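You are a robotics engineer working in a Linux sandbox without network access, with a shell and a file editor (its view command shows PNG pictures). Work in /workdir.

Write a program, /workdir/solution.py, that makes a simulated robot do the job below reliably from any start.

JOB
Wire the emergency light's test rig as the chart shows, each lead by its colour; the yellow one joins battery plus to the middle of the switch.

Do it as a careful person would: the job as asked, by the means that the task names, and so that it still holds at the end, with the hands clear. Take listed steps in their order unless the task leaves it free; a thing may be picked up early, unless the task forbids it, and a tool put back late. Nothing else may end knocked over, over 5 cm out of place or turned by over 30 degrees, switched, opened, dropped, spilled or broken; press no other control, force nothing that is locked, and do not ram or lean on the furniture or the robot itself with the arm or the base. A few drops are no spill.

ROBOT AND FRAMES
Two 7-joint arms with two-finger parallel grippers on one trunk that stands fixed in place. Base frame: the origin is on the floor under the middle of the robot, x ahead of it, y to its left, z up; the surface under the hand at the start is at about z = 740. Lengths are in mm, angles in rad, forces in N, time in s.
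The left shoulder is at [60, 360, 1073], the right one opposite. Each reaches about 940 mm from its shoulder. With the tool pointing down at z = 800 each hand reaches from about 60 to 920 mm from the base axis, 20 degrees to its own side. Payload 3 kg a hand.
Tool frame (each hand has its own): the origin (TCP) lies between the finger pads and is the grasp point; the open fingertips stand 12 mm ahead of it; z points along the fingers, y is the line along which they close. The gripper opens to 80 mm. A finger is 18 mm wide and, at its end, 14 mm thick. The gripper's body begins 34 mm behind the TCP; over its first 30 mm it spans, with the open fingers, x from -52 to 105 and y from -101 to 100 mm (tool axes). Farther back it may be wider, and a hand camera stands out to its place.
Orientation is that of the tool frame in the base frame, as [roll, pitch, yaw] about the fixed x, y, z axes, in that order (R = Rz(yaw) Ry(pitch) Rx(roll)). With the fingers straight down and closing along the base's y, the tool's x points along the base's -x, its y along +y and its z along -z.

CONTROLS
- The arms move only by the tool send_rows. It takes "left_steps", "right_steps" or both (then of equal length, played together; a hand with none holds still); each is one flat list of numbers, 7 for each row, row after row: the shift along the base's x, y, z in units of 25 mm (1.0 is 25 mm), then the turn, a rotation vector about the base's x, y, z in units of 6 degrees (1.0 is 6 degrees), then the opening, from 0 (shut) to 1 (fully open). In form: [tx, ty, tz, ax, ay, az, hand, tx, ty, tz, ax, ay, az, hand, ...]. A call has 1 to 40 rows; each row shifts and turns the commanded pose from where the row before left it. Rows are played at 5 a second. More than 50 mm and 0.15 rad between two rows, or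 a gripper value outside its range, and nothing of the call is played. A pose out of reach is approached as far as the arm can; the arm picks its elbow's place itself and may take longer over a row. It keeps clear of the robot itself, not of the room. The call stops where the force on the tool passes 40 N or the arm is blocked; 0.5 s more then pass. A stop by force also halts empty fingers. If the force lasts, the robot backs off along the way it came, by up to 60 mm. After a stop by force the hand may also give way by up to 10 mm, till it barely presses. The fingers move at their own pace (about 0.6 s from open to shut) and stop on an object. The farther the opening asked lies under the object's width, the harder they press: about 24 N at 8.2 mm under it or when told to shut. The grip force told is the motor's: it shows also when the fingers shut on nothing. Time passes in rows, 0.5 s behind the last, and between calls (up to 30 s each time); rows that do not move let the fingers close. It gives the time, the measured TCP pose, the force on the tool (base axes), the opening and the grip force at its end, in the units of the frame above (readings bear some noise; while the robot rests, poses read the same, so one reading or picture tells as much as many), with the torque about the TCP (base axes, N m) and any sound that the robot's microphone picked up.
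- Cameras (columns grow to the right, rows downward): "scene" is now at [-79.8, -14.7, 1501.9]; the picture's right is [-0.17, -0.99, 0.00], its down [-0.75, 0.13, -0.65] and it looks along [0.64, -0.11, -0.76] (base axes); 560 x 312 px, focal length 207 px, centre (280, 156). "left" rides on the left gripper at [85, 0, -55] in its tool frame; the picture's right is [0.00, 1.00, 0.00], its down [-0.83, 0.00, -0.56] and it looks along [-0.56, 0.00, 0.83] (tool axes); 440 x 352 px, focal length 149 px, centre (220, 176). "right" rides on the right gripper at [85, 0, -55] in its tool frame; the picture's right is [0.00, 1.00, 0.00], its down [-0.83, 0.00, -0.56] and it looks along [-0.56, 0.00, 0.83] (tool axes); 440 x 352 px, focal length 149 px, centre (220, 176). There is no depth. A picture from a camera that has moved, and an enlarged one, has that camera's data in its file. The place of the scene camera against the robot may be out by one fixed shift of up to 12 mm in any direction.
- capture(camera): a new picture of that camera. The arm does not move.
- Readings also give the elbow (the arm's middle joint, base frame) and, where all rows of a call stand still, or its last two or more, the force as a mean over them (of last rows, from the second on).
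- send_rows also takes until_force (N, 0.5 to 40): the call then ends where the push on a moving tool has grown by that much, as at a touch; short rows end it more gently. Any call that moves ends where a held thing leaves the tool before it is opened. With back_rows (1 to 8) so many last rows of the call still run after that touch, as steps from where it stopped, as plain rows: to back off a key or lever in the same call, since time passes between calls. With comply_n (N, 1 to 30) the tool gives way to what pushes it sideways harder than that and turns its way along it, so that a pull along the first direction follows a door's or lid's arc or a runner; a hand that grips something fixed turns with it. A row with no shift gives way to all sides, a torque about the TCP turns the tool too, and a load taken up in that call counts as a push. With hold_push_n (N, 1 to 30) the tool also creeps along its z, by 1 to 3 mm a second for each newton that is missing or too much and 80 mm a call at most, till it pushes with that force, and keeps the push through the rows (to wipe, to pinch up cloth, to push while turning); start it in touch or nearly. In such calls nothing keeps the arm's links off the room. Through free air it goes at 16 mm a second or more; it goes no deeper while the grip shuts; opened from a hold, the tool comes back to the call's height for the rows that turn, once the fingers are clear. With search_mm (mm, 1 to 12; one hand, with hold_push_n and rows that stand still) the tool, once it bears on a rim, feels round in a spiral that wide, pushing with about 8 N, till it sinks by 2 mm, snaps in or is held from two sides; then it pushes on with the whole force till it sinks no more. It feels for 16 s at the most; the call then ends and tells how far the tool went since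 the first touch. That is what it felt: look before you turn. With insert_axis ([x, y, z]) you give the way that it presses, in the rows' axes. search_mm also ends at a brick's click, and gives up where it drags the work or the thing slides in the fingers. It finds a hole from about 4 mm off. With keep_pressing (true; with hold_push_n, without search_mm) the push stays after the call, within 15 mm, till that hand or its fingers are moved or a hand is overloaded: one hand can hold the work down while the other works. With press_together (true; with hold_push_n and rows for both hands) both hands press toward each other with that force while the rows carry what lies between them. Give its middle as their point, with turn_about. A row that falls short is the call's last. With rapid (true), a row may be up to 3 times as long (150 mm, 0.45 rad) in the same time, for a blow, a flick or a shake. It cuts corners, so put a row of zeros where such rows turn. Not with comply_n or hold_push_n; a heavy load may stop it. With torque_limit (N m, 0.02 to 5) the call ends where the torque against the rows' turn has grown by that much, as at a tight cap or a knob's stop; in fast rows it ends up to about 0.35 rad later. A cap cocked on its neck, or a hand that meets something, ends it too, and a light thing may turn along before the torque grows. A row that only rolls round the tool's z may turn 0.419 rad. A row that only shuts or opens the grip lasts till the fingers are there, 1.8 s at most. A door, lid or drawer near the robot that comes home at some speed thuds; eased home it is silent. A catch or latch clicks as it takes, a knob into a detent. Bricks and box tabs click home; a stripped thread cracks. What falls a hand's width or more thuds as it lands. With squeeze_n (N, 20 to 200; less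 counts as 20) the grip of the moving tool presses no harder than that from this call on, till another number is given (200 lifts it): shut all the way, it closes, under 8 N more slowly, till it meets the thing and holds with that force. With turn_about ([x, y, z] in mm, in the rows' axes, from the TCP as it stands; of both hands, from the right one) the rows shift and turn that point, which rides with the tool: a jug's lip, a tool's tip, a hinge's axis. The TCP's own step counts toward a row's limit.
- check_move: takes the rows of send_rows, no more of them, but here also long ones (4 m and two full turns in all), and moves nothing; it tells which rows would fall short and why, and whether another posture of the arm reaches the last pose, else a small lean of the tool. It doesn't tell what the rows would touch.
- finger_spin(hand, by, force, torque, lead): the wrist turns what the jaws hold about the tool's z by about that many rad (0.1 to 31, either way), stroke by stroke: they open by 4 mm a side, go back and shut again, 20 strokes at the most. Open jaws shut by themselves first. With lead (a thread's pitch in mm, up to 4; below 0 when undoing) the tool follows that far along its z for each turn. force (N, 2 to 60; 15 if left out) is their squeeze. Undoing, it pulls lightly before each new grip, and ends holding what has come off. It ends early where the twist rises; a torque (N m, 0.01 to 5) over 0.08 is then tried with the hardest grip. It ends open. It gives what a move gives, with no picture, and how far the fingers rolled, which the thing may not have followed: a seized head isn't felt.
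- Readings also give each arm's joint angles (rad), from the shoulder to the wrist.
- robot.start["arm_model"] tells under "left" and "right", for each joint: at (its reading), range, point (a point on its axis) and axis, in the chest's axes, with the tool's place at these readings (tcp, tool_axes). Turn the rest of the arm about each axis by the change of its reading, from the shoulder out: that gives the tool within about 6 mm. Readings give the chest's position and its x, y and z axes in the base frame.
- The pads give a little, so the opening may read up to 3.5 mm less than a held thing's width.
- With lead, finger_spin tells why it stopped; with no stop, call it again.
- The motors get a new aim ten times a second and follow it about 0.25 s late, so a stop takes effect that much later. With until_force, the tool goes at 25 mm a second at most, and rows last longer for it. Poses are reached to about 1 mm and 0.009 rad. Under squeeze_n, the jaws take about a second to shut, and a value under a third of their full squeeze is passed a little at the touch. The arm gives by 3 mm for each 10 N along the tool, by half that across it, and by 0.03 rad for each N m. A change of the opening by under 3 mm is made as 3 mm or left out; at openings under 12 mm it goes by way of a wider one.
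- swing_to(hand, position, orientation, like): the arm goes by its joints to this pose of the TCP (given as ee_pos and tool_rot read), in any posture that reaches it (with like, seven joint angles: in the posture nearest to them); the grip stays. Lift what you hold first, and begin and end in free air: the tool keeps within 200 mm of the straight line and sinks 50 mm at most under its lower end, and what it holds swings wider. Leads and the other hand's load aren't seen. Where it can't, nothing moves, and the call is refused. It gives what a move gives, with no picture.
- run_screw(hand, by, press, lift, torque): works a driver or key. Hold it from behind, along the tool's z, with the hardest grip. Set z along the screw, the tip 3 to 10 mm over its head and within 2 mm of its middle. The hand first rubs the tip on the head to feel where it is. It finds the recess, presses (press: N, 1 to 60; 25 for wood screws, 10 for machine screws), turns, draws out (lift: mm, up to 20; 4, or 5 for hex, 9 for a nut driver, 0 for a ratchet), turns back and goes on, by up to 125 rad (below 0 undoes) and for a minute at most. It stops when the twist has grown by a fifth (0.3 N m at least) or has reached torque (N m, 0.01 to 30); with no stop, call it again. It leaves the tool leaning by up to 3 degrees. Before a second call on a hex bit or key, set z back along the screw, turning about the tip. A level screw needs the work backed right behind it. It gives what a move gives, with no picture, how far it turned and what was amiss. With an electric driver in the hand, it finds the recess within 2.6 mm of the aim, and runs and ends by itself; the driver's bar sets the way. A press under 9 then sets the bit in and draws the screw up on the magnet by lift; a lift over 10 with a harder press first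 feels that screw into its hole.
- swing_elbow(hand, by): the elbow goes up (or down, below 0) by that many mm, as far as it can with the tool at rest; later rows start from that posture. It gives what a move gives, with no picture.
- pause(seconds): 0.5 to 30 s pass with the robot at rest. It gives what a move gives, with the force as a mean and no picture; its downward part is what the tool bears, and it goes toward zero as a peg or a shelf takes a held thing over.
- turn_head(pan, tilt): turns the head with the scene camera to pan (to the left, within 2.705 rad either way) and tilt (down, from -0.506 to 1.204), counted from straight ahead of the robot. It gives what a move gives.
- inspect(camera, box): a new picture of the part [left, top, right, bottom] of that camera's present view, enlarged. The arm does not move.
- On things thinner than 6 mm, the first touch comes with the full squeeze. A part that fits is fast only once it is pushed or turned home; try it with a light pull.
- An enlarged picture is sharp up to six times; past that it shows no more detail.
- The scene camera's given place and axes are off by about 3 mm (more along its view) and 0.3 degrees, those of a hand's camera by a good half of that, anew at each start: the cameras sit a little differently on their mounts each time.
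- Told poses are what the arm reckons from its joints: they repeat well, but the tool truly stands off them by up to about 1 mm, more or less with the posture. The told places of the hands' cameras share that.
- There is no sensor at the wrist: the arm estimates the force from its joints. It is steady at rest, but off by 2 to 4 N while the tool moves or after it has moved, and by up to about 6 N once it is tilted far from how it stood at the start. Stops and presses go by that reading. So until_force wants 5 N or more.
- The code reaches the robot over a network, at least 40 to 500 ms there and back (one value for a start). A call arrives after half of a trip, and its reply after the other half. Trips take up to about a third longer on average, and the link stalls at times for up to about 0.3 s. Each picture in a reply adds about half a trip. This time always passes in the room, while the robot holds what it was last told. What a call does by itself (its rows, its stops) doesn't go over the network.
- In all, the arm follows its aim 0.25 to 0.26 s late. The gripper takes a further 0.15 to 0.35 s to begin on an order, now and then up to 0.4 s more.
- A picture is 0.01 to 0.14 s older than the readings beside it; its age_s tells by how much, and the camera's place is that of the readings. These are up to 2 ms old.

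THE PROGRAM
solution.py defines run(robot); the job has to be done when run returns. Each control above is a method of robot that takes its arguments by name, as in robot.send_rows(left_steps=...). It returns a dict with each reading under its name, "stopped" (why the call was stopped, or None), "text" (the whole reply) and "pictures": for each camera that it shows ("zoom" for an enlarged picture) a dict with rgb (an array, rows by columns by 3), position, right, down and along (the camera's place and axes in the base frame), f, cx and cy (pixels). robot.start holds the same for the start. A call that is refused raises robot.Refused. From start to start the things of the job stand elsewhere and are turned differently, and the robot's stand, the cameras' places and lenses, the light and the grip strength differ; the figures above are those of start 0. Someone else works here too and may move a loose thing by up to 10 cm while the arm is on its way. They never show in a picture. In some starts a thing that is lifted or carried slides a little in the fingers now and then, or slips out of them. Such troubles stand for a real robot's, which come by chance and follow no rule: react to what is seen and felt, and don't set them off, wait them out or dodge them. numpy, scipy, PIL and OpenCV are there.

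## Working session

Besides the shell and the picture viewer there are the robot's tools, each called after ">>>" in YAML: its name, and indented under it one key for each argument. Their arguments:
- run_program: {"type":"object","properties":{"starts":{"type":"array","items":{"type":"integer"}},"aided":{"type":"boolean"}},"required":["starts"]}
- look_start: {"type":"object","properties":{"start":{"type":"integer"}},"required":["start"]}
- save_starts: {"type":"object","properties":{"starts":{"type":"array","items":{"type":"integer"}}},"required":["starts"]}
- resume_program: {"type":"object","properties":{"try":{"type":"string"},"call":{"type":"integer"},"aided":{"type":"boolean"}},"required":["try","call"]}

Start 0 reads:
t: 0.0
left_ee_pos: [537.1, 175.0, 1065.2]
left_tool_rot: [-3.141, 0.0, 3.141]
left_force: [0.0, 0.0, 0.0]
left_ft_torque: [0.0, 0.0, 0.0]
left_opening: 80.0
left_grasp_force: 0.0
left_joint angles: [0.265, -0.099, 0.103, 2.201, 0.012, 1.038, 0.361]
left_elbow: [105.8, 339.1, 1396.1]
right_ee_pos: [597.5, -315.6, 983.8]
right_tool_rot: [3.142, 0.0, -3.142]
right_force: [0.0, 0.0, 0.0]
right_ft_torque: [0.0, 0.0, 0.0]
right_opening: 80.0
right_grasp_force: 0.1
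right_joint angles: [0.098, 0.08, -0.017, 2.21, 0.002, 0.852, 0.08]
right_elbow: [167.1, -351.2, 1381.0]
chest position: [-0.0, -0.0, 1073.0]
chest axes: [[1.0, 0.0004, 0.0], [-0.0004, 1.0, 0.0], [0.0, 0.0, 1.0]]
head pan, tilt: [-0.173, 0.86]
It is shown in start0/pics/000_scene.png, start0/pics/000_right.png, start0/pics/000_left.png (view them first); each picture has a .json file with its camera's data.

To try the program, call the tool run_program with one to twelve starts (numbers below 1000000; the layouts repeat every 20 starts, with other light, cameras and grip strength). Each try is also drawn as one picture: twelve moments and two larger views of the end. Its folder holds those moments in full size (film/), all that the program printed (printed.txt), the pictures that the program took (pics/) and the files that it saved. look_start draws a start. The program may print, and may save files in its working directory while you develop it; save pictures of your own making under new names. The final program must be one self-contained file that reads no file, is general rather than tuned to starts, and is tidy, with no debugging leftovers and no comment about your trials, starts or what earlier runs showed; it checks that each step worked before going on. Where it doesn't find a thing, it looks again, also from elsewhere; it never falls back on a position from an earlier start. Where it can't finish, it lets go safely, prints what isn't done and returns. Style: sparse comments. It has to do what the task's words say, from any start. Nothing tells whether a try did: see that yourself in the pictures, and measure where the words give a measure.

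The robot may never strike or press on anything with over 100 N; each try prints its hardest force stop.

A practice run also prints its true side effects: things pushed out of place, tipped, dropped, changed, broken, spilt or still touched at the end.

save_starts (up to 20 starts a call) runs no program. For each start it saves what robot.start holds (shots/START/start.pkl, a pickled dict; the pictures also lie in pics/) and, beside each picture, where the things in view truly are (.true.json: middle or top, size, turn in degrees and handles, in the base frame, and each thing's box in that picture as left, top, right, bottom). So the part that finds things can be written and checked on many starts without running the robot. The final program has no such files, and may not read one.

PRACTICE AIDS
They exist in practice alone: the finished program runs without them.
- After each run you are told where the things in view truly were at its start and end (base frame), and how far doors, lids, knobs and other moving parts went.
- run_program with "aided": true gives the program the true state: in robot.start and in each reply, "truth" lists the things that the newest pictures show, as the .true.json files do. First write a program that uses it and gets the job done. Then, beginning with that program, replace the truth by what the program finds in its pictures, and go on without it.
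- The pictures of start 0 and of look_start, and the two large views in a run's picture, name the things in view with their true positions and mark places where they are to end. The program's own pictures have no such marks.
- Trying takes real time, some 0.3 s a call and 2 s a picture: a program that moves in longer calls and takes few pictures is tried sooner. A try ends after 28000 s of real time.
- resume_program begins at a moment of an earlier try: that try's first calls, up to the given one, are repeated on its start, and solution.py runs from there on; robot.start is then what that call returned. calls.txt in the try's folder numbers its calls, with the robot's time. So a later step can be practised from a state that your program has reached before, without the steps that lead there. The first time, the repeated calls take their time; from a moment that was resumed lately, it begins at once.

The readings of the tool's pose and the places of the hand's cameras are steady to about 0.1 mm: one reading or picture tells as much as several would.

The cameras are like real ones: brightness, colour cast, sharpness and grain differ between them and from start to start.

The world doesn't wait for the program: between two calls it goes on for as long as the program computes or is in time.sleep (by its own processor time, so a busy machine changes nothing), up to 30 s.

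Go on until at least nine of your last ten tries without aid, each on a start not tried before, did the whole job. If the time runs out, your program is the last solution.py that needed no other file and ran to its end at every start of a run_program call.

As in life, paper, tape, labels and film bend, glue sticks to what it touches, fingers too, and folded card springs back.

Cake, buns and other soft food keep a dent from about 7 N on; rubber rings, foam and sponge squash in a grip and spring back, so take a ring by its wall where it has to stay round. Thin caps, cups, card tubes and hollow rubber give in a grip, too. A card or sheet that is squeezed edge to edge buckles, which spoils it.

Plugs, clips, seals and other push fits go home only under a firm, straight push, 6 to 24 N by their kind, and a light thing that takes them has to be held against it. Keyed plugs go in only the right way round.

```bash
cd /workdir; ls -laR . | head -50; cat start0/pics/*.json; nproc; free -g; python3 -c "import cv2, scipy, numpy; print(cv2.__version__, scipy.__version__, numpy.__version__)"
```

```text
.:
total 16
drwxr-xr-x  4 agent agent 4096 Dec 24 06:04 .
drwxr-xr-x 22 root  root  4096 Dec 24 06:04 ..
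drwxr-xr-x  2 agent agent 4096 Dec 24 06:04 pics
drwxr-xr-x  3 agent agent 4096 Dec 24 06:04 start0

./pics:
total 8
drwxr-xr-x 2 agent agent 4096 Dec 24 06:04 .
drwxr-xr-x 4 agent agent 4096 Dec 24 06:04 ..

./start0:
total 12
drwxr-xr-x 3 agent agent 4096 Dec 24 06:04 .
drwxr-xr-x 4 agent agent 4096 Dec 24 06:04 ..
drwxr-xr-x 2 agent agent 4096 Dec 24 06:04 pics

./start0/pics:
total 732
drwxr-xr-x 2 agent agent   4096 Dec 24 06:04 .
drwxr-xr-x 3 agent agent   4096 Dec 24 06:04 ..
-rw-r--r-- 1 agent agent    189 Jan  1  1970 000_left.json
-rw-r--r-- 1 agent agent 243185 Jan  1  1970 000_left.png
-rw-r--r-- 1 agent agent    194 Jan  1  1970 000_right.json
-rw-r--r-- 1 agent agent 209072 Jan  1  1970 000_right.png
-rw-r--r-- 1 agent agent    196 Jan  1  1970 000_scene.json
-rw-r--r-- 1 agent agent 268160 Jan  1  1970 000_scene.png
{"position": [450.5, 174.3, 1119.8], "right": [0.001, 1.0, 0.0009], "down": [0.826, -0.0013, 0.5638], "along": [0.5638, 0.0002, -0.826], "f": 149.1, "cx": 220.0, "cy": 176.0, "age_s": 0.02}{"position": [512.7, -316.2, 1040.3], "right": [0.0011, 1.0, 0.0015], "down": [0.8258, -0.0018, 0.5641], "along": [0.5641, 0.0006, -0.8258], "f": 149.1, "cx": 220.0, "cy": 176.0, "age_s": 0.022}{"position": [-79.8, -14.7, 1501.9], "right": [-0.1708, -0.9853, 0.0], "down": [-0.747, 0.1295, -0.6521], "along": [0.6425, -0.1114, -0.7582], "f": 206.8, "cx": 280.0, "cy": 156.0, "age_s": 0.024}2
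               total        used        free      shared  buff/cache   available
Mem:               3           0           3           0           0           3
Swap:              0           0           0
4.12.0 1.16.1 2.3.5
```

View /workdir/start0/pics/000_scene.png

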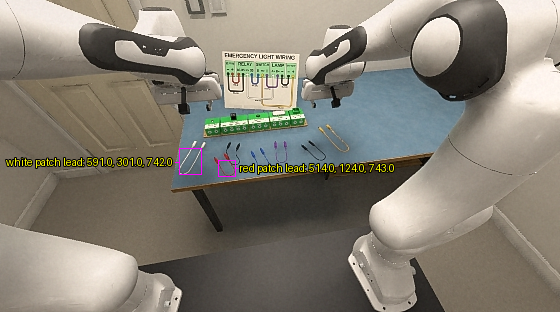

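View /workdir/start0/pics/000_right.png

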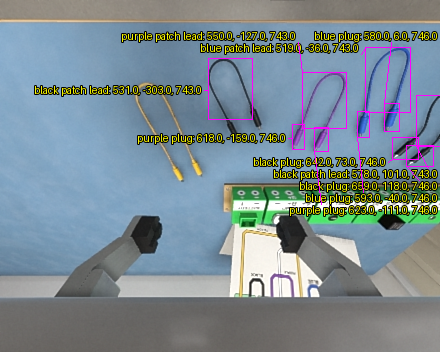

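View /workdir/start0/pics/000_left.png

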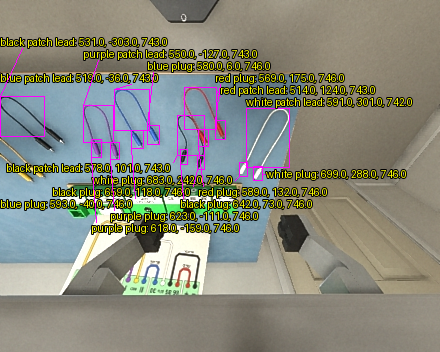

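>>> save_starts:
  starts: [0,1,2,3,4,5,6,7,8,9,10,11,12,13,14,15,16,17,18,19]

```text
shots/0: start.pkl, pics/000_scene.true.json, pics/000_right.true.json, pics/000_left.true.json
shots/1: start.pkl, pics/000_scene.true.json, pics/000_right.true.json, pics/000_left.true.json
shots/2: start.pkl, pics/000_scene.true.json, pics/000_right.true.json, pics/000_left.true.json
shots/3: start.pkl, pics/000_scene.true.json, pics/000_right.true.json, pics/000_left.true.json
shots/4: start.pkl, pics/000_scene.true.json, pics/000_right.true.json, pics/000_left.true.json
shots/5: start.pkl, pics/000_scene.true.json, pics/000_right.true.json, pics/000_left.true.json
shots/6: start.pkl, pics/000_scene.true.json, pics/000_right.true.json, pics/000_left.true.json
shots/7: start.pkl, pics/000_scene.true.json, pics/000_right.true.json, pics/000_left.true.json
shots/8: start.pkl, pics/000_scene.true.json, pics/000_right.true.json, pics/000_left.true.json
shots/9: start.pkl, pics/000_scene.true.json, pics/000_right.true.json, pics/000_left.true.json
shots/10: start.pkl, pics/000_scene.true.json, pics/000_right.true.json, pics/000_left.true.json
shots/11: start.pkl, pics/000_scene.true.json, pics/000_right.true.json, pics/000_left.true.json
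shots/12: start.pkl, pics/000_scene.true.json, pics/000_right.true.json, pics/000_left.true.json
shots/13: start.pkl, pics/000_scene.true.json, pics/000_right.true.json, pics/000_left.true.json
shots/14: start.pkl, pics/000_scene.true.json, pics/000_right.true.json, pics/000_left.true.json
shots/15: start.pkl, pics/000_scene.true.json, pics/000_right.true.json, pics/000_left.true.json
shots/16: start.pkl, pics/000_scene.true.json, pics/000_right.true.json, pics/000_left.true.json
shots/17: start.pkl, pics/000_scene.true.json, pics/000_right.true.json, pics/000_left.true.json
shots/18: start.pkl, pics/000_scene.true.json, pics/000_right.true.json, pics/000_left.true.json
shots/19: start.pkl, pics/000_scene.true.json, pics/000_right.true.json, pics/000_left.true.json
```

>>> look_start:
  start: 1

```text
t: 0.0
left_ee_pos: [479.7, 70.5, 1002.4]
left_tool_rot: [3.141, 0.0, 3.14]
left_force: [0.0, 0.0, 0.0]
left_ft_torque: [0.0, 0.0, 0.0]
left_opening: 79.9
left_grasp_force: 0.0
left_joint angles: [0.531, -0.028, 0.073, 2.292, 0.002, 0.878, 0.6]
left_elbow: [119.9, 318.0, 1391.0]
right_ee_pos: [620.2, -311.1, 1064.3]
right_tool_rot: [3.142, 0.0, 3.141]
right_force: [0.0, 0.0, 0.0]
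right_ft_torque: [0.0, 0.0, 0.0]
right_opening: 79.9
right_grasp_force: 0.0
right_joint angles: [0.089, 0.051, -0.003, 2.025, 0.0, 1.066, 0.087]
right_elbow: [157.9, -351.0, 1384.0]
chest position: [0.1, -0.1, 1073.0]
chest axes: [[1.0, 0.0, 0.0], [0.0, 1.0, 0.0], [0.0, 0.0, 1.0]]
head pan, tilt: [-0.166, 0.885]
pictures: runs/002_start1/pics/000_scene.png, runs/002_start1/pics/000_right.png, runs/002_start1/pics/000_left.png
```

```bash
cd /workdir; ls shots/0 shots/0/pics; python3 -c "
import json,pickle
for c in ['scene','left','right']:
    d=json.load(open(f'shots/0/pics/000_{c}.true.json'))
    print(c, type(d))
    if isinstance(d,dict):
        for k,v in d.items():
            if isinstance(v,list):
                for x in v: print('  ',k,x)
            else: print(k,v)
    else:
        for x in d: print('  ',x)
s=pickle.load(open('shots/0/start.pkl','rb'))
for k,v in s.items():
    if k!='pictures': print(k,v)
print({k:{a:(b.shape if hasattr(b,'shape') else b) for a,b in v.items()} for k,v in s['pictures'].items()})
"
```

```text
shots/0:
pics
start.pkl

shots/0/pics:
000_left.json
000_left.png
000_left.true.json
000_right.json
000_right.png
000_right.true.json
000_scene.json
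000_scene.png
000_scene.true.json
scene <class 'dict'>
time_s 0.0
   things {'name': 'white patch lead', 'centre': [591.0, 301.0, 742.0], 'corners': [[523.0, 308.0, 742.0], [661.0, 250.0, 746.0], [677.0, 295.0, 746.0], [534.0, 339.0, 742.0]], 'top_z': 746.0, 'box': [179, 148, 201, 174]}
   things {'name': 'white plug', 'centre': [699.0, 288.0, 746.0], 'size': [12.0, 12.0, 50.0], 'yaw': -110.0, 'tilt': 90, 'foot_top_z': [740.0, 752.0]}
   things {'name': 'white plug', 'centre': [683.0, 242.0, 746.0], 'size': [12.0, 12.0, 50.0], 'yaw': -110.0, 'tilt': 90, 'foot_top_z': [740.0, 752.0]}
   things {'name': 'red patch lead', 'centre': [514.0, 124.0, 743.0], 'corners': [[479.0, 126.0, 742.0], [492.0, 96.0, 742.0], [568.0, 122.0, 746.0], [548.0, 166.0, 746.0]], 'top_z': 746.0, 'box': [218, 160, 235, 176]}
   things {'name': 'red plug', 'centre': [569.0, 175.0, 746.0], 'size': [12.0, 12.0, 50.0], 'yaw': -65.0, 'tilt': 90, 'foot_top_z': [740.0, 752.0]}
   things {'name': 'red plug', 'centre': [589.0, 132.0, 746.0], 'size': [12.0, 12.0, 50.0], 'yaw': -65.0, 'tilt': 90, 'foot_top_z': [740.0, 752.0]}
   things {'name': 'black patch lead', 'centre': [578.0, 101.0, 743.0], 'corners': [[539.0, 102.0, 742.0], [539.0, 76.0, 742.0], [621.0, 81.0, 746.0], [638.0, 126.0, 746.0]], 'top_z': 746.0}
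   things {'name': 'black plug', 'centre': [659.0, 118.0, 746.0], 'size': [12.0, 12.0, 50.0], 'yaw': -111.0, 'tilt': 90, 'foot_top_z': [740.0, 752.0]}
   things {'name': 'black plug', 'centre': [642.0, 73.0, 746.0], 'size': [12.0, 12.0, 50.0], 'yaw': -111.0, 'tilt': 90, 'foot_top_z': [740.0, 752.0]}
   things {'name': 'blue patch lead', 'centre': [519.0, -36.0, 743.0], 'corners': [[483.0, -29.0, 742.0], [492.0, -61.0, 742.0], [571.0, -47.0, 746.0], [558.0, 0.0, 746.0]], 'top_z': 746.0}
   things {'name': 'blue plug', 'centre': [580.0, 6.0, 746.0], 'size': [12.0, 12.0, 50.0], 'yaw': -74.0, 'tilt': 90, 'foot_top_z': [740.0, 752.0]}
   things {'name': 'blue plug', 'centre': [593.0, -40.0, 746.0], 'size': [12.0, 12.0, 50.0], 'yaw': -74.0, 'tilt': 90, 'foot_top_z': [740.0, 752.0]}
   things {'name': 'purple patch lead', 'centre': [550.0, -127.0, 743.0], 'corners': [[517.0, -141.0, 742.0], [595.0, -156.0, 746.0], [600.0, -108.0, 746.0], [521.0, -108.0, 742.0]], 'top_z': 746.0}
   things {'name': 'purple plug', 'centre': [623.0, -111.0, 746.0], 'size': [12.0, 12.0, 50.0], 'yaw': -96.0, 'tilt': 90, 'foot_top_z': [740.0, 752.0]}
   things {'name': 'purple plug', 'centre': [618.0, -159.0, 746.0], 'size': [12.0, 12.0, 50.0], 'yaw': -96.0, 'tilt': 90, 'foot_top_z': [740.0, 752.0]}
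   things {'name': 'black patch lead', 'centre': [531.0, -303.0, 743.0], 'corners': [[495.0, -303.0, 742.0], [511.0, -332.0, 742.0], [584.0, -301.0, 746.0], [561.0, -259.0, 746.0]], 'top_z': 746.0}
left <class 'dict'>
time_s 0.0
   things {'name': 'white patch lead', 'centre': [591.0, 301.0, 742.0], 'corners': [[523.0, 308.0, 742.0], [661.0, 250.0, 746.0], [677.0, 295.0, 746.0], [534.0, 339.0, 742.0]], 'top_z': 746.0, 'box': [246, 108, 289, 167]}
   things {'name': 'white plug', 'centre': [699.0, 288.0, 746.0], 'size': [12.0, 12.0, 50.0], 'yaw': -110.0, 'tilt': 90, 'foot_top_z': [740.0, 752.0], 'box': [253, 166, 262, 180]}
   things {'name': 'white plug', 'centre': [683.0, 242.0, 746.0], 'size': [12.0, 12.0, 50.0], 'yaw': -110.0, 'tilt': 90, 'foot_top_z': [740.0, 752.0], 'box': [239, 162, 247, 176]}
   things {'name': 'red patch lead', 'centre': [514.0, 124.0, 743.0], 'corners': [[479.0, 126.0, 742.0], [492.0, 96.0, 742.0], [568.0, 122.0, 746.0], [548.0, 166.0, 746.0]], 'top_z': 746.0, 'box': [184, 87, 216, 129]}
   things {'name': 'red plug', 'centre': [569.0, 175.0, 746.0], 'size': [12.0, 12.0, 50.0], 'yaw': -65.0, 'tilt': 90, 'foot_top_z': [740.0, 752.0], 'box': [215, 120, 225, 139]}
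   things {'name': 'red plug', 'centre': [589.0, 132.0, 746.0], 'size': [12.0, 12.0, 50.0], 'yaw': -65.0, 'tilt': 90, 'foot_top_z': [740.0, 752.0], 'box': [198, 129, 208, 146]}
   things {'name': 'black patch lead', 'centre': [578.0, 101.0, 743.0], 'corners': [[539.0, 102.0, 742.0], [539.0, 76.0, 742.0], [621.0, 81.0, 746.0], [638.0, 126.0, 746.0]], 'top_z': 746.0, 'box': [177, 115, 204, 155]}
   things {'name': 'black plug', 'centre': [659.0, 118.0, 746.0], 'size': [12.0, 12.0, 50.0], 'yaw': -111.0, 'tilt': 90, 'foot_top_z': [740.0, 752.0], 'box': [197, 155, 204, 169]}
   things {'name': 'black plug', 'centre': [642.0, 73.0, 746.0], 'size': [12.0, 12.0, 50.0], 'yaw': -111.0, 'tilt': 90, 'foot_top_z': [740.0, 752.0], 'box': [180, 149, 187, 164]}
   things {'name': 'blue patch lead', 'centre': [519.0, -36.0, 743.0], 'corners': [[483.0, -29.0, 742.0], [492.0, -61.0, 742.0], [571.0, -47.0, 746.0], [558.0, 0.0, 746.0]], 'top_z': 746.0, 'box': [114, 89, 149, 130]}
   things {'name': 'blue plug', 'centre': [580.0, 6.0, 746.0], 'size': [12.0, 12.0, 50.0], 'yaw': -74.0, 'tilt': 90, 'foot_top_z': [740.0, 752.0], 'box': [147, 125, 159, 144]}
   things {'name': 'blue plug', 'centre': [593.0, -40.0, 746.0], 'size': [12.0, 12.0, 50.0], 'yaw': -74.0, 'tilt': 90, 'foot_top_z': [740.0, 752.0], 'box': [131, 130, 143, 148]}
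   things {'name': 'purple patch lead', 'centre': [550.0, -127.0, 743.0], 'corners': [[517.0, -141.0, 742.0], [595.0, -156.0, 746.0], [600.0, -108.0, 746.0], [521.0, -108.0, 742.0]], 'top_z': 746.0, 'box': [83, 105, 113, 142]}
   things {'name': 'purple plug', 'centre': [623.0, -111.0, 746.0], 'size': [12.0, 12.0, 50.0], 'yaw': -96.0, 'tilt': 90, 'foot_top_z': [740.0, 752.0], 'box': [110, 142, 119, 159]}
   things {'name': 'purple plug', 'centre': [618.0, -159.0, 746.0], 'size': [12.0, 12.0, 50.0], 'yaw': -96.0, 'tilt': 90, 'foot_top_z': [740.0, 752.0], 'box': [91, 139, 101, 157]}
   things {'name': 'black patch lead', 'centre': [531.0, -303.0, 743.0], 'corners': [[495.0, -303.0, 742.0], [511.0, -332.0, 742.0], [584.0, -301.0, 746.0], [561.0, -259.0, 746.0]], 'top_z': 746.0, 'box': [0, 96, 44, 136]}
right <class 'dict'>
time_s 0.0
   things {'name': 'white patch lead', 'centre': [591.0, 301.0, 742.0], 'corners': [[523.0, 308.0, 742.0], [661.0, 250.0, 746.0], [677.0, 295.0, 746.0], [534.0, 339.0, 742.0]], 'top_z': 746.0}
   things {'name': 'white plug', 'centre': [699.0, 288.0, 746.0], 'size': [12.0, 12.0, 50.0], 'yaw': -110.0, 'tilt': 90, 'foot_top_z': [740.0, 752.0]}
   things {'name': 'white plug', 'centre': [683.0, 242.0, 746.0], 'size': [12.0, 12.0, 50.0], 'yaw': -110.0, 'tilt': 90, 'foot_top_z': [740.0, 752.0]}
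   things {'name': 'red patch lead', 'centre': [514.0, 124.0, 743.0], 'corners': [[479.0, 126.0, 742.0], [492.0, 96.0, 742.0], [568.0, 122.0, 746.0], [548.0, 166.0, 746.0]], 'top_z': 746.0}
   things {'name': 'red plug', 'centre': [569.0, 175.0, 746.0], 'size': [12.0, 12.0, 50.0], 'yaw': -65.0, 'tilt': 90, 'foot_top_z': [740.0, 752.0]}
   things {'name': 'red plug', 'centre': [589.0, 132.0, 746.0], 'size': [12.0, 12.0, 50.0], 'yaw': -65.0, 'tilt': 90, 'foot_top_z': [740.0, 752.0]}
   things {'name': 'black patch lead', 'centre': [578.0, 101.0, 743.0], 'corners': [[539.0, 102.0, 742.0], [539.0, 76.0, 742.0], [621.0, 81.0, 746.0], [638.0, 126.0, 746.0]], 'top_z': 746.0, 'box': [416, 95, 440, 146]}
   things {'name': 'black plug', 'centre': [659.0, 118.0, 746.0], 'size': [12.0, 12.0, 50.0], 'yaw': -111.0, 'tilt': 90, 'foot_top_z': [740.0, 752.0], 'box': [406, 145, 433, 166]}
   things {'name': 'black plug', 'centre': [642.0, 73.0, 746.0], 'size': [12.0, 12.0, 50.0], 'yaw': -111.0, 'tilt': 90, 'foot_top_z': [740.0, 752.0], 'box': [392, 137, 418, 159]}
   things {'name': 'blue patch lead', 'centre': [519.0, -36.0, 743.0], 'corners': [[483.0, -29.0, 742.0], [492.0, -61.0, 742.0], [571.0, -47.0, 746.0], [558.0, 0.0, 746.0]], 'top_z': 746.0, 'box': [365, 47, 410, 112]}
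   things {'name': 'blue plug', 'centre': [580.0, 6.0, 746.0], 'size': [12.0, 12.0, 50.0], 'yaw': -74.0, 'tilt': 90, 'foot_top_z': [740.0, 752.0], 'box': [384, 103, 399, 131]}
   things {'name': 'blue plug', 'centre': [593.0, -40.0, 746.0], 'size': [12.0, 12.0, 50.0], 'yaw': -74.0, 'tilt': 90, 'foot_top_z': [740.0, 752.0], 'box': [357, 111, 369, 137]}
   things {'name': 'purple patch lead', 'centre': [550.0, -127.0, 743.0], 'corners': [[517.0, -141.0, 742.0], [595.0, -156.0, 746.0], [600.0, -108.0, 746.0], [521.0, -108.0, 742.0]], 'top_z': 746.0, 'box': [302, 72, 346, 128]}
   things {'name': 'purple plug', 'centre': [623.0, -111.0, 746.0], 'size': [12.0, 12.0, 50.0], 'yaw': -96.0, 'tilt': 90, 'foot_top_z': [740.0, 752.0], 'box': [314, 127, 328, 151]}
   things {'name': 'purple plug', 'centre': [618.0, -159.0, 746.0], 'size': [12.0, 12.0, 50.0], 'yaw': -96.0, 'tilt': 90, 'foot_top_z': [740.0, 752.0], 'box': [292, 124, 304, 149]}
   things {'name': 'black patch lead', 'centre': [531.0, -303.0, 743.0], 'corners': [[495.0, -303.0, 742.0], [511.0, -332.0, 742.0], [584.0, -301.0, 746.0], [561.0, -259.0, 746.0]], 'top_z': 746.0, 'box': [208, 58, 252, 119]}
stopped None
text t: 0.0
left_ee_pos: [537.1, 175.0, 1065.2]
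left_tool_rot: [-3.141, 0.0, 3.141]
left_force: [0.0, 0.0, 0.0]
left_ft_torque: [0.0, 0.0, 0.0]
left_opening: 80.0
left_grasp_force: 0.0
left_joint angles: [0.265, -0.099, 0.103, 2.201, 0.012, 1.038, 0.361]
left_elbow: [105.8, 339.1, 1396.1]
right_ee_pos: [597.5, -315.6, 983.8]
right_tool_rot: [3.142, 0.0, -3.142]
right_force: [0.0, 0.0, 0.0]
right_ft_torque: [0.0, 0.0, 0.0]
right_opening: 80.0
right_grasp_force: 0.1
right_joint angles: [0.098, 0.08, -0.017, 2.21, 0.002, 0.852, 0.08]
right_elbow: [167.1, -351.2, 1381.0]
chest position: [-0.0, -0.0, 1073.0]
chest axes: [[1.0, 0.0004, 0.0], [-0.0004, 1.0, 0.0], [0.0, 0.0, 1.0]]
head pan, tilt: [-0.173, 0.86]
t 0.0
left_ee_pos [537.1, 175.0, 1065.2]
left_tool_rot [-3.141, 0.0, 3.141]
left_force [0.0, 0.0, 0.0]
left_ft_torque [0.0, 0.0, 0.0]
left_opening 80.0
left_grasp_force 0.0
left_joint angles [0.265, -0.099, 0.103, 2.201, 0.012, 1.038, 0.361]
left_elbow [105.8, 339.1, 1396.1]
right_ee_pos [597.5, -315.6, 983.8]
right_tool_rot [3.142, 0.0, -3.142]
right_force [0.0, 0.0, 0.0]
right_ft_torque [0.0, 0.0, 0.0]
right_opening 80.0
right_grasp_force 0.1
right_joint angles [0.098, 0.08, -0.017, 2.21, 0.002, 0.852, 0.08]
right_elbow [167.1, -351.2, 1381.0]
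chest position [-0.0, -0.0, 1073.0]
chest axes [[1.0, 0.0004, 0.0], [-0.0004, 1.0, 0.0], [0.0, 0.0, 1.0]]
head pan, tilt [-0.173, 0.86]
arm_model {'left': {'at': [0.26546, -0.09931, 0.10228, 2.20103, 0.01152, 1.03899, 0.36163], 'range': [[-2.86234, 2.86234], [-1.72788, 1.72788], [-2.86234, 2.86234], [0.10472, 3.03687], [-2.86234, 2.86234], [-0.57596, 3.12414], [-3.64774, 2.07694]], 'point': [[60.0, 360.0, 0.0], [60.0, 360.0, 0.0], [29.8, 368.2, 314.4], [106.3, 338.7, 322.6], [454.8, 205.9, 199.1], [454.8, 205.9, 199.1], [537.1, 174.8, 92.2]], 'axis': [[0.0, 0.0, -1.0], [0.2623, 0.965, 0.0], [0.0957, -0.026, -0.9951], [0.3591, 0.9333, 0.0101], [-0.8064, 0.3048, 0.5067], [0.3536, 0.9354, 0.0002], [-0.0004, 0.0, 1.0]], 'slides': [False, False, False, False, False, False, False], 'tcp': [537.2, 174.8, -7.8], 'tool_axes': [[-1.0, -0.0002, -0.0004], [-0.0002, 1.0, 0.0], [0.0004, 0.0, -1.0]]}, 'right': {'at': [0.09826, 0.08046, -0.01693, 2.20941, 0.00244, 0.85085, 0.07976], 'range': [[-2.86234, 2.86234], [-1.72788, 1.72788], [-2.86234, 2.86234], [0.10472, 3.03687], [-2.86234, 2.86234], [-0.57596, 3.12414], [-3.64774, 2.07694]], 'point': [[60.0, -360.0, 0.0], [60.0, -360.0, 0.0], [85.3, -357.5, 315.0], [167.2, -350.8, 308.3], [509.4, -323.1, 117.5], [509.4, -323.1, 117.5], [597.2, -316.0, 10.6]], 'axis': [[0.0, 0.0, 1.0], [-0.0982, 0.9952, 0.0], [0.08, 0.0079, 0.9968], [-0.0814, 0.9967, -0.0014], [0.75, 0.0604, -0.6587], [-0.0798, 0.9968, 0.0005], [0.0008, 0.0006, -1.0]], 'slides': [False, False, False, False, False, False, False], 'tcp': [597.3, -316.0, -89.4], 'tool_axes': [[-1.0, -0.0002, -0.0008], [-0.0002, 1.0, 0.0006], [0.0008, 0.0006, -1.0]]}}
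{'scene': {'position': (3,), 'right': (3,), 'down': (3,), 'along': (3,), 'f': 206.8, 'cx': 280.0, 'cy': 156.0, 'age_s': 0.024, 'rgb': (312, 560, 3)}, 'right': {'position': (3,), 'right': (3,), 'down': (3,), 'along': (3,), 'f': 149.1, 'cx': 220.0, 'cy': 176.0, 'age_s': 0.022, 'rgb': (352, 440, 3)}, 'left': {'position': (3,), 'right': (3,), 'down': (3,), 'along': (3,), 'f': 149.1, 'cx': 220.0, 'cy': 176.0, 'age_s': 0.02, 'rgb': (352, 440, 3)}}
```

```bash
cd /workdir; python3 -c "
import pickle,numpy as np,cv2
ims=[]
for i in range(20):
    s=pickle.load(open(f'shots/{i}/start.pkl','rb'))
    im=s['pictures']['scene']['rgb']
    ims.append(im[20:230,130:430])
rows=[np.hstack(ims[i*5:i*5+5]) for i in range(4)]
cv2.imwrite('pics/all_scene.png',cv2.cvtColor(np.vstack(rows),cv2.COLOR_RGB2BGR))
"
```

```text
(no output)
```

View /workdir/pics/all_scene.png

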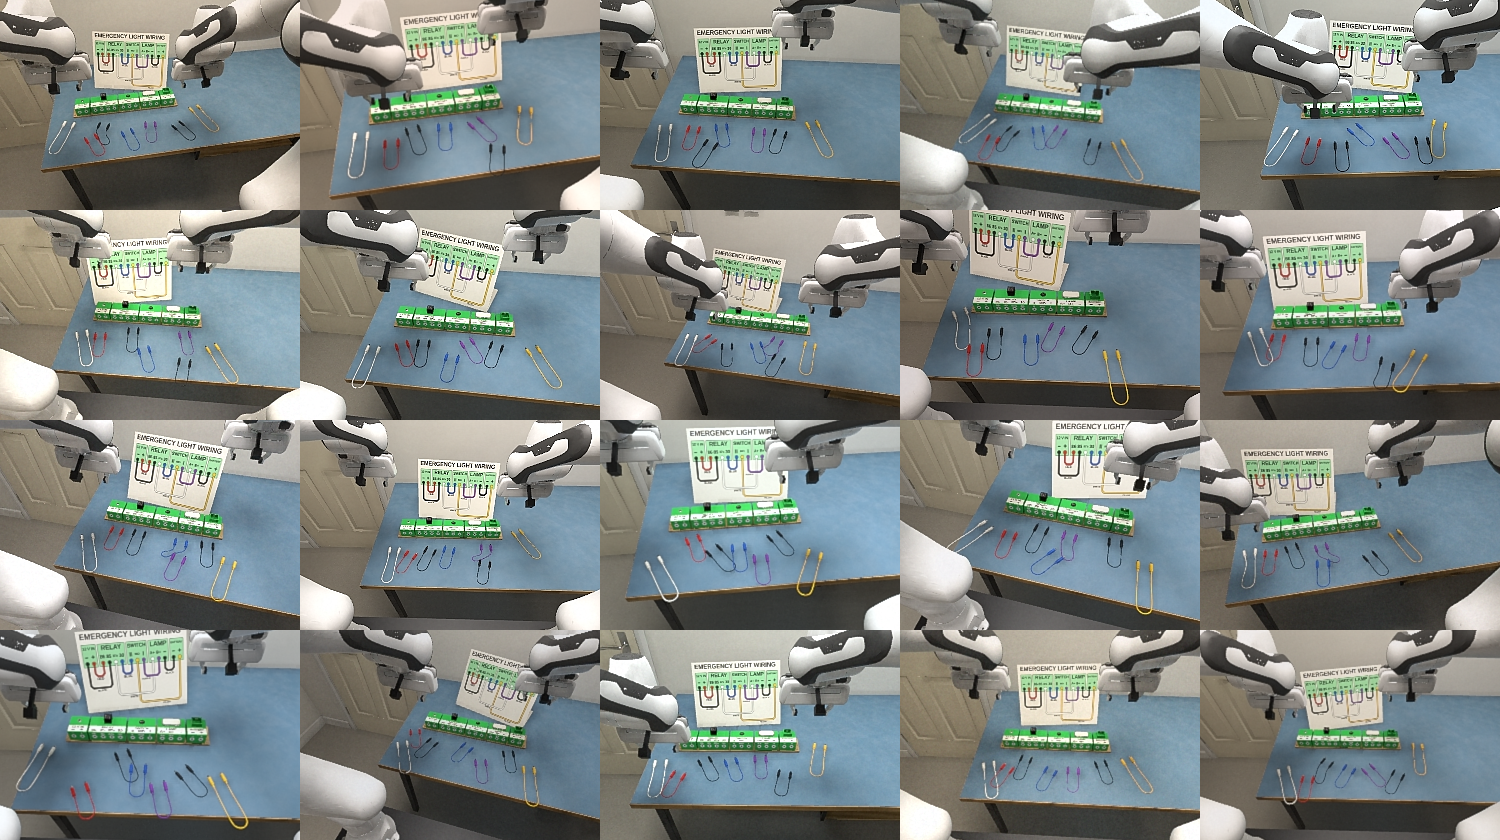

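```bash
cd /workdir; cat > solution.py <<'EOF'
import numpy as np, cv2, json, pickle
def run(robot):
    print({k:v for k,v in robot.start.items() if k in ('truth',)})
    r=robot.inspect(camera='scene', box=[215,40,315,115])
    print(r['text'])
    print({k:{a:(b.shape if a=='rgb' else b) for a,b in v.items()} for k,v in r['pictures'].items()})
    r=robot.inspect(camera='scene', box=[200,95,310,150])
    r=robot.inspect(camera='scene', box=[170,110,360,190])
    print(r.get('truth'))
    print({k:{a:(b.shape if a=='rgb' else b) for a,b in v.items()} for k,v in r['pictures'].items()})
    r=robot.inspect(camera='right', box=[220,170,440,300])
    print(r.get('truth'))
    r=robot.capture(camera='right')
    print(r.keys(), r['text'])
    r=robot.send_rows(left_steps=[0,0,0,0,0,0,1])
    print(r.keys(), r['text'], r['pictures'].keys())
EOF
```

```text
(no output)
```

>>> run_program:
  starts: [0]
  aided: true

```text
start 0: the program ran to its end; ended at 4 s after 6 calls; force stops 0; side effects: none; picture: runs/003_start0/film.png
truly, at the start (base frame, mm): white patch lead middle [591.0, 301.0, 742.0]; white plug middle [699.0, 288.0, 746.0], turned -110.0 degrees; white plug middle [683.0, 242.0, 746.0], turned -110.0 degrees; red patch lead middle [514.0, 124.0, 743.0]; red plug middle [569.0, 175.0, 746.0], turned -65.0 degrees; red plug middle [589.0, 132.0, 746.0], turned -65.0 degrees; black patch lead middle [578.0, 101.0, 743.0]; black plug middle [659.0, 118.0, 746.0], turned -111.0 degrees; black plug middle [642.0, 73.0, 746.0], turned -111.0 degrees; blue patch lead middle [519.0, -36.0, 743.0]; blue plug middle [580.0, 6.0, 746.0], turned -74.0 degrees; blue plug middle [593.0, -40.0, 746.0], turned -74.0 degrees; purple patch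 lead middle [550.0, -127.0, 743.0]; purple plug middle [623.0, -111.0, 746.0], turned -96.0 degrees; purple plug middle [618.0, -159.0, 746.0], turned -96.0 degrees; black patch lead middle [531.0, -303.0, 743.0]
truly, at the end (base frame, mm): white patch lead middle [591.0, 301.0, 742.0]; white plug middle [699.0, 288.0, 746.0], turned -110.0 degrees; white plug middle [683.0, 242.0, 746.0], turned -110.0 degrees; red patch lead middle [514.0, 124.0, 743.0]; red plug middle [569.0, 175.0, 746.0], turned -65.0 degrees; red plug middle [589.0, 132.0, 746.0], turned -65.0 degrees; black patch lead middle [578.0, 101.0, 743.0]; black plug middle [659.0, 118.0, 746.0], turned -111.0 degrees; black plug middle [642.0, 73.0, 746.0], turned -111.0 degrees; blue patch lead middle [519.0, -36.0, 743.0]; blue plug middle [580.0, 6.0, 746.0], turned -74.0 degrees; blue plug middle [593.0, -40.0, 746.0], turned -74.0 degrees; purple patch lead middle [550.0, -127.0, 743.0]; purple plug middle [623.0, -111.0, 746.0], turned -96.0 degrees; purple plug middle [618.0, -159.0, 746.0], turned -96.0 degrees; black patch lead middle [531.0, -303.0, 743.0]
re': [519.0, -36.0, 743.0], 'corners': [[483.0, -29.0, 742.0], [492.0, -61.0, 742.0], [571.0, -47.0, 746.0], [558.0, 0.0, 746.0]], 'top_z': 746.0}, {'name': 'blue plug', 'centre': [580.0, 6.0, 746.0], 'size': [12.0, 12.0, 50.0], 'yaw': -74.0, 'tilt': 90, 'foot_top_z': [740.0, 752.0]}, {'name': 'blue plug', 'centre': [593.0, -40.0, 746.0], 'size': [12.0, 12.0, 50.0], 'yaw': -74.0, 'tilt': 90, 'foot_top_z': [740.0, 752.0]}, {'name': 'purple patch lead', 'centre': [550.0, -127.0, 743.0], 'corners': [[517.0, -141.0, 742.0], [595.0, -156.0, 746.0], [600.0, -108.0, 746.0], [521.0, -108.0, 742.0]], 'top_z': 746.0}, {'name': 'purple plug', 'centre':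 [623.0, -111.0, 746.0], 'size': [12.0, 12.0, 50.0], 'yaw': -96.0, 'tilt': 90, 'foot_top_z': [740.0, 752.0]}, {'name': 'purple plug', 'centre': [618.0, -159.0, 746.0], 'size': [12.0, 12.0, 50.0], 'yaw': -96.0, 'tilt': 90, 'foot_top_z': [740.0, 752.0]}, {'name': 'black patch lead', 'centre': [531.0, -303.0, 743.0], 'corners': [[495.0, -303.0, 742.0], [511.0, -332.0, 742.0], [584.0, -301.0, 746.0], [561.0, -259.0, 746.0]], 'top_z': 746.0}]
dict_keys(['stopped', 'text', 'taken', 'truth', 'pictures']) taken
dict_keys(['stopped', 'text', 't', 'left_ee_pos', 'left_tool_rot', 'left_force', 'left_mean force', 'left_ft_torque', 'left_opening', 'left_grasp_force', 'left_joint angles', 'left_elbow', 'right_ee_pos', 'right_tool_rot', 'right_force', 'right_mean force', 'right_ft_torque', 'right_opening', 'right_grasp_force', 'right_joint angles', 'right_elbow', "left joints allow a turn about the tool's z of", 'chest position', 'chest axes', 'head pan, tilt', 'truth', 'pictures']) t: 4.2
left_ee_pos: [537.2, 174.8, 1065.1]
left_tool_rot: [-3.141, 0.0, 3.141]
left_force: [0.1, 0.4, -0.2]
left_mean force: [0.09, 0.45, -0.23]
left_ft_torque: [-0.05, 0.0, -0.01]
left_opening: 80.0
left_grasp_force: 0.0
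left_joint angles: [0.265, -0.099, 0.103, 2.201, 0.012, 1.038, 0.361]
left_elbow: [105.8, 339.1, 1396.1]
right_ee_pos: [597.4, -315.9, 983.8]
right_tool_rot: [3.142, 0.0, -3.142]
right_force: [-0.1, 0.1, 0.0]
right_mean force: [-0.09, 0.09, -0.03]
right_ft_torque: [-0.04, -0.01, -0.03]
right_opening: 80.0
right_grasp_force: 0.1
right_joint angles: [0.098, 0.08, -0.017, 2.21, 0.002, 0.852, 0.079]
right_elbow: [167.1, -351.2, 1381.0]
left joints allow a turn about the tool's z of: [4.014, -1.745]
chest position: [-0.0, -0.0, 1073.0]
chest axes: [[1.0, 0.0, 0.0], [0.0, 1.0, 0.0], [0.0, 0.0, 1.0]]
head pan, tilt: [-0.173, 0.86] dict_keys([])
```

```bash
cd /workdir; ls -R runs/003_start0; cat runs/003_start0/calls.txt; cut -c1-600 runs/003_start0/printed.txt | head -30; python3 -c "
from PIL import Image; import glob
for f in sorted(glob.glob('runs/003_start0/pics/*.png')): print(f, Image.open(f).size)"
```

```text
runs/003_start0:
calls.txt
film
film.png
pics
printed.txt
solution.py

runs/003_start0/film:
00_0s.png
01_0s.png
02_0s.png
03_0s.png
04_0s.png
05_0s.png
06_4s.png
07_4s.png
08_4s.png
09_4s.png
10_4s.png
11_4s.png

runs/003_start0/pics:
000_left.json
000_left.png
000_right.json
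000_right.png
000_scene.json
000_scene.png
001_zoom.json
001_zoom.png
002_zoom.json
002_zoom.png
003_zoom.json
003_zoom.png
004_zoom.json
004_zoom.png
005_right.json
005_right.png
1 0.3 s inspect
2 0.9 s inspect
3 1.6 s inspect
4 2.2 s inspect
5 2.8 s capture
6 4.2 s send_rows
{'truth': [{'name': 'white patch lead', 'centre': [591.0, 301.0, 742.0], 'corners': [[523.0, 308.0, 742.0], [661.0, 250.0, 746.0], [677.0, 295.0, 746.0], [534.0, 339.0, 742.0]], 'top_z': 746.0}, {'name': 'white plug', 'centre': [699.0, 288.0, 746.0], 'size': [12.0, 12.0, 50.0], 'yaw': -110.0, 'tilt': 90, 'foot_top_z': [740.0, 752.0]}, {'name': 'white plug', 'centre': [683.0, 242.0, 746.0], 'size': [12.0, 12.0, 50.0], 'yaw': -110.0, 'tilt': 90, 'foot_top_z': [740.0, 752.0]}, {'name': 'red patch lead', 'centre': [514.0, 124.0, 743.0], 'corners': [[479.0, 126.0, 742.0], [492.0, 96.0, 742.0], [568
4.16 times; it has an f, cx and cy of its own
{'zoom': {'position': array([ -79.8,  -14.6, 1501.9]), 'right': array([-0.1712, -0.9852,  0.    ]), 'down': array([-0.747 ,  0.1298, -0.6521]), 'along': array([ 0.6424, -0.1116, -0.7582]), 'f': 860.3, 'cx': 342.4, 'cy': 482.6, 'age_s': 0.05, 'rgb': (312, 560, 3)}}
[{'name': 'white patch lead', 'centre': [591.0, 301.0, 742.0], 'corners': [[523.0, 308.0, 742.0], [661.0, 250.0, 746.0], [677.0, 295.0, 746.0], [534.0, 339.0, 742.0]], 'top_z': 746.0}, {'name': 'white plug', 'centre': [699.0, 288.0, 746.0], 'size': [12.0, 12.0, 50.0], 'yaw': -110.0, 'tilt': 90, 'foot_top_z': [740.0, 752.0]}, {'name': 'white plug', 'centre': [683.0, 242.0, 746.0], 'size': [12.0, 12.0, 50.0], 'yaw': -110.0, 'tilt': 90, 'foot_top_z': [740.0, 752.0]}, {'name': 'red patch lead', 'centre': [514.0, 124.0, 743.0], 'corners': [[479.0, 126.0, 742.0], [492.0, 96.0, 742.0], [568.0, 122.0,
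{'zoom': {'position': array([ -79.8,  -14.6, 1501.9]), 'right': array([-0.1712, -0.9852,  0.    ]), 'down': array([-0.747 ,  0.1298, -0.6521]), 'along': array([ 0.6424, -0.1116, -0.7582]), 'f': 609.5, 'cx': 324.2, 'cy': 173.7, 'age_s': 0.035, 'rgb': (312, 560, 3)}}
[{'name': 'white patch lead', 'centre': [591.0, 301.0, 742.0], 'corners': [[523.0, 308.0, 742.0], [661.0, 250.0, 746.0], [677.0, 295.0, 746.0], [534.0, 339.0, 742.0]], 'top_z': 746.0}, {'name': 'white plug', 'centre': [699.0, 288.0, 746.0], 'size': [12.0, 12.0, 50.0], 'yaw': -110.0, 'tilt': 90, 'foot_top_z': [740.0, 752.0]}, {'name': 'white plug', 'centre': [683.0, 242.0, 746.0], 'size': [12.0, 12.0, 50.0], 'yaw': -110.0, 'tilt': 90, 'foot_top_z': [740.0, 752.0]}, {'name': 'red patch lead', 'centre': [514.0, 124.0, 743.0], 'corners': [[479.0, 126.0, 742.0], [492.0, 96.0, 742.0], [568.0, 122.0,
dict_keys(['stopped', 'text', 'taken', 'truth', 'pictures']) taken
dict_keys(['stopped', 'text', 't', 'left_ee_pos', 'left_tool_rot', 'left_force', 'left_mean force', 'left_ft_torque', 'left_opening', 'left_grasp_force', 'left_joint angles', 'left_elbow', 'right_ee_pos', 'right_tool_rot', 'right_force', 'right_mean force', 'right_ft_torque', 'right_opening', 'right_grasp_force', 'right_joint angles', 'right_elbow', "left joints allow a turn about the tool's z of", 'chest position', 'chest axes', 'head pan, tilt', 'truth', 'pictures']) t: 4.2
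left_ee_pos: [537.2, 174.8, 1065.1]
left_tool_rot: [-3.141, 0.0, 3.141]
left_force: [0.1, 0.4, -0.2]
left_mean force: [0.09, 0.45, -0.23]
left_ft_torque: [-0.05, 0.0, -0.01]
left_opening: 80.0
left_grasp_force: 0.0
left_joint angles: [0.265, -0.099, 0.103, 2.201, 0.012, 1.038, 0.361]
left_elbow: [105.8, 339.1, 1396.1]
right_ee_pos: [597.4, -315.9, 983.8]
right_tool_rot: [3.142, 0.0, -3.142]
right_force: [-0.1, 0.1, 0.0]
right_mean force: [-0.09, 0.09, -0.03]
right_ft_torque: [-0.04, -0.01, -0.03]
right_opening: 80.0
right_grasp_force: 0.1
right_joint angles: [0.098, 0.08, -0.017, 2.21, 0.002, 0.852, 0.079]
right_elbow: [167.1, -351.2, 1381.0]
left joints allow a turn about the tool's z of: [4.014, -1.745]
chest position: [-0.0, -0.0, 1073.0]
chest axes: [[1.0, 0.0, 0.0], [0.0, 1.0, 0.0], [0.0, 0.0, 1.0]]
head pan, tilt: [-0.173, 0.86] dict_keys([])
runs/003_start0/pics/000_left.png (440, 352)
runs/003_start0/pics/000_right.png (440, 352)
runs/003_start0/pics/000_scene.png (560, 312)
runs/003_start0/pics/001_zoom.png (560, 312)
runs/003_start0/pics/002_zoom.png (560, 312)
runs/003_start0/pics/003_zoom.png (560, 312)
runs/003_start0/pics/004_zoom.png (440, 352)
runs/003_start0/pics/005_right.png (440, 352)
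```

View /workdir/runs/003_start0/film.png

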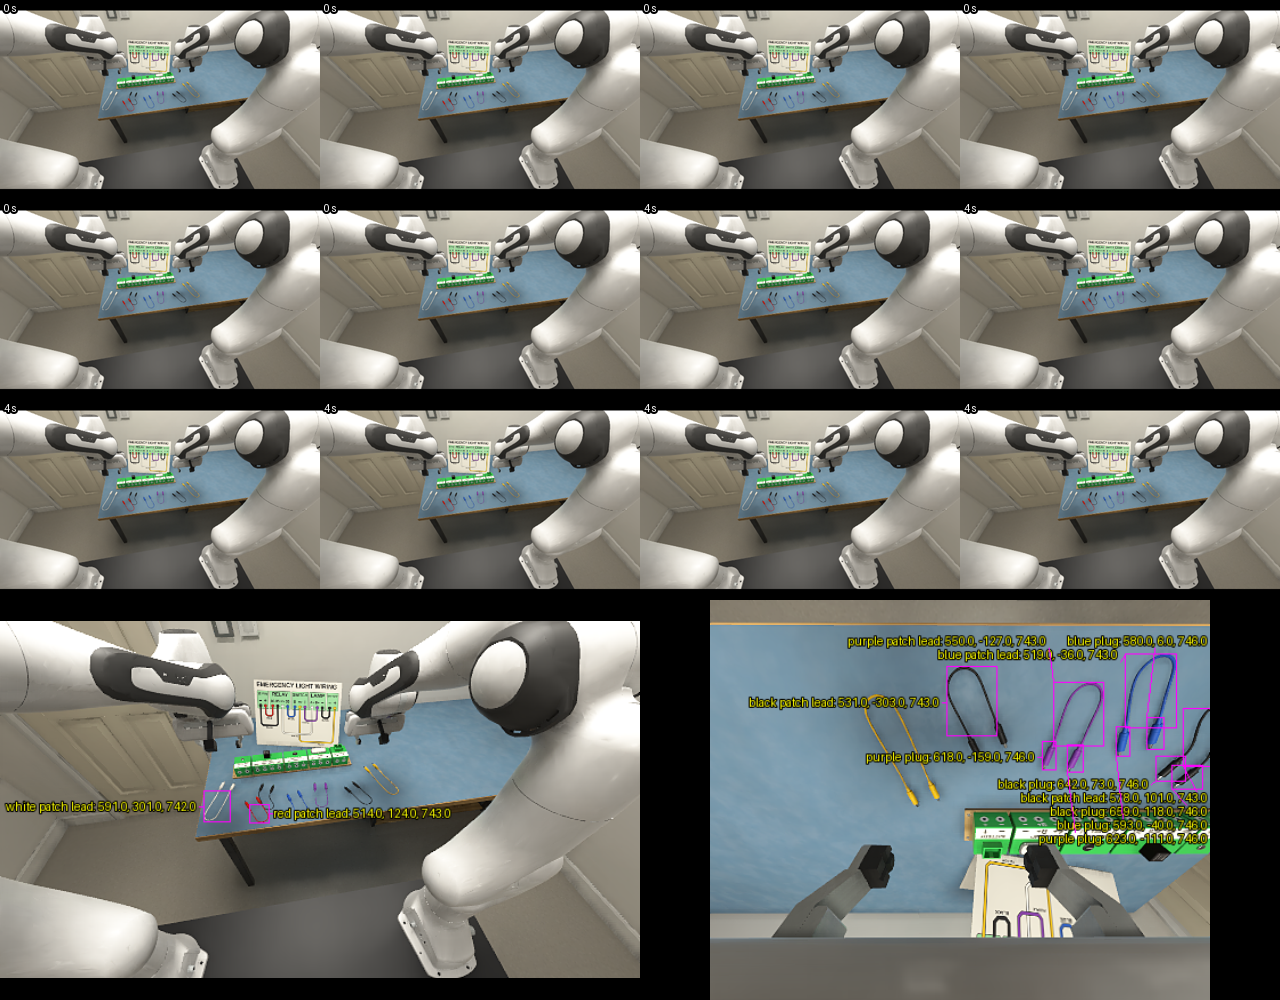

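```bash
cd /workdir; cat > mont.py <<'EOF'
import sys,cv2,numpy as np
# usage: mont.py out cols scale files...
out,cols,sc=sys.argv[1],int(sys.argv[2]),float(sys.argv[3])
ims=[cv2.imread(f) for f in sys.argv[4:]]
ims=[cv2.resize(i,None,fx=sc,fy=sc,interpolation=cv2.INTER_CUBIC if sc>1 else cv2.INTER_AREA) for i in ims]
h=max(i.shape[0] for i in ims);w=max(i.shape[1] for i in ims)
rows=(len(ims)+cols-1)//cols
M=np.zeros((rows*h,cols*w,3),np.uint8)
for k,(i,f) in enumerate(zip(ims,sys.argv[4:])):
    r,c=divmod(k,cols); M[r*h:r*h+i.shape[0],c*w:c*w+i.shape[1]]=i
    cv2.putText(M,f.split('/')[-1][:-4],(c*w+3,r*h+12),0,0.4,(0,255,255),1)
cv2.imwrite(out,M)
EOF
python3 mont.py pics/m.png 2 1.6 runs/003_start0/pics/00[1-4]_zoom.png
```

```text
(no output)
```

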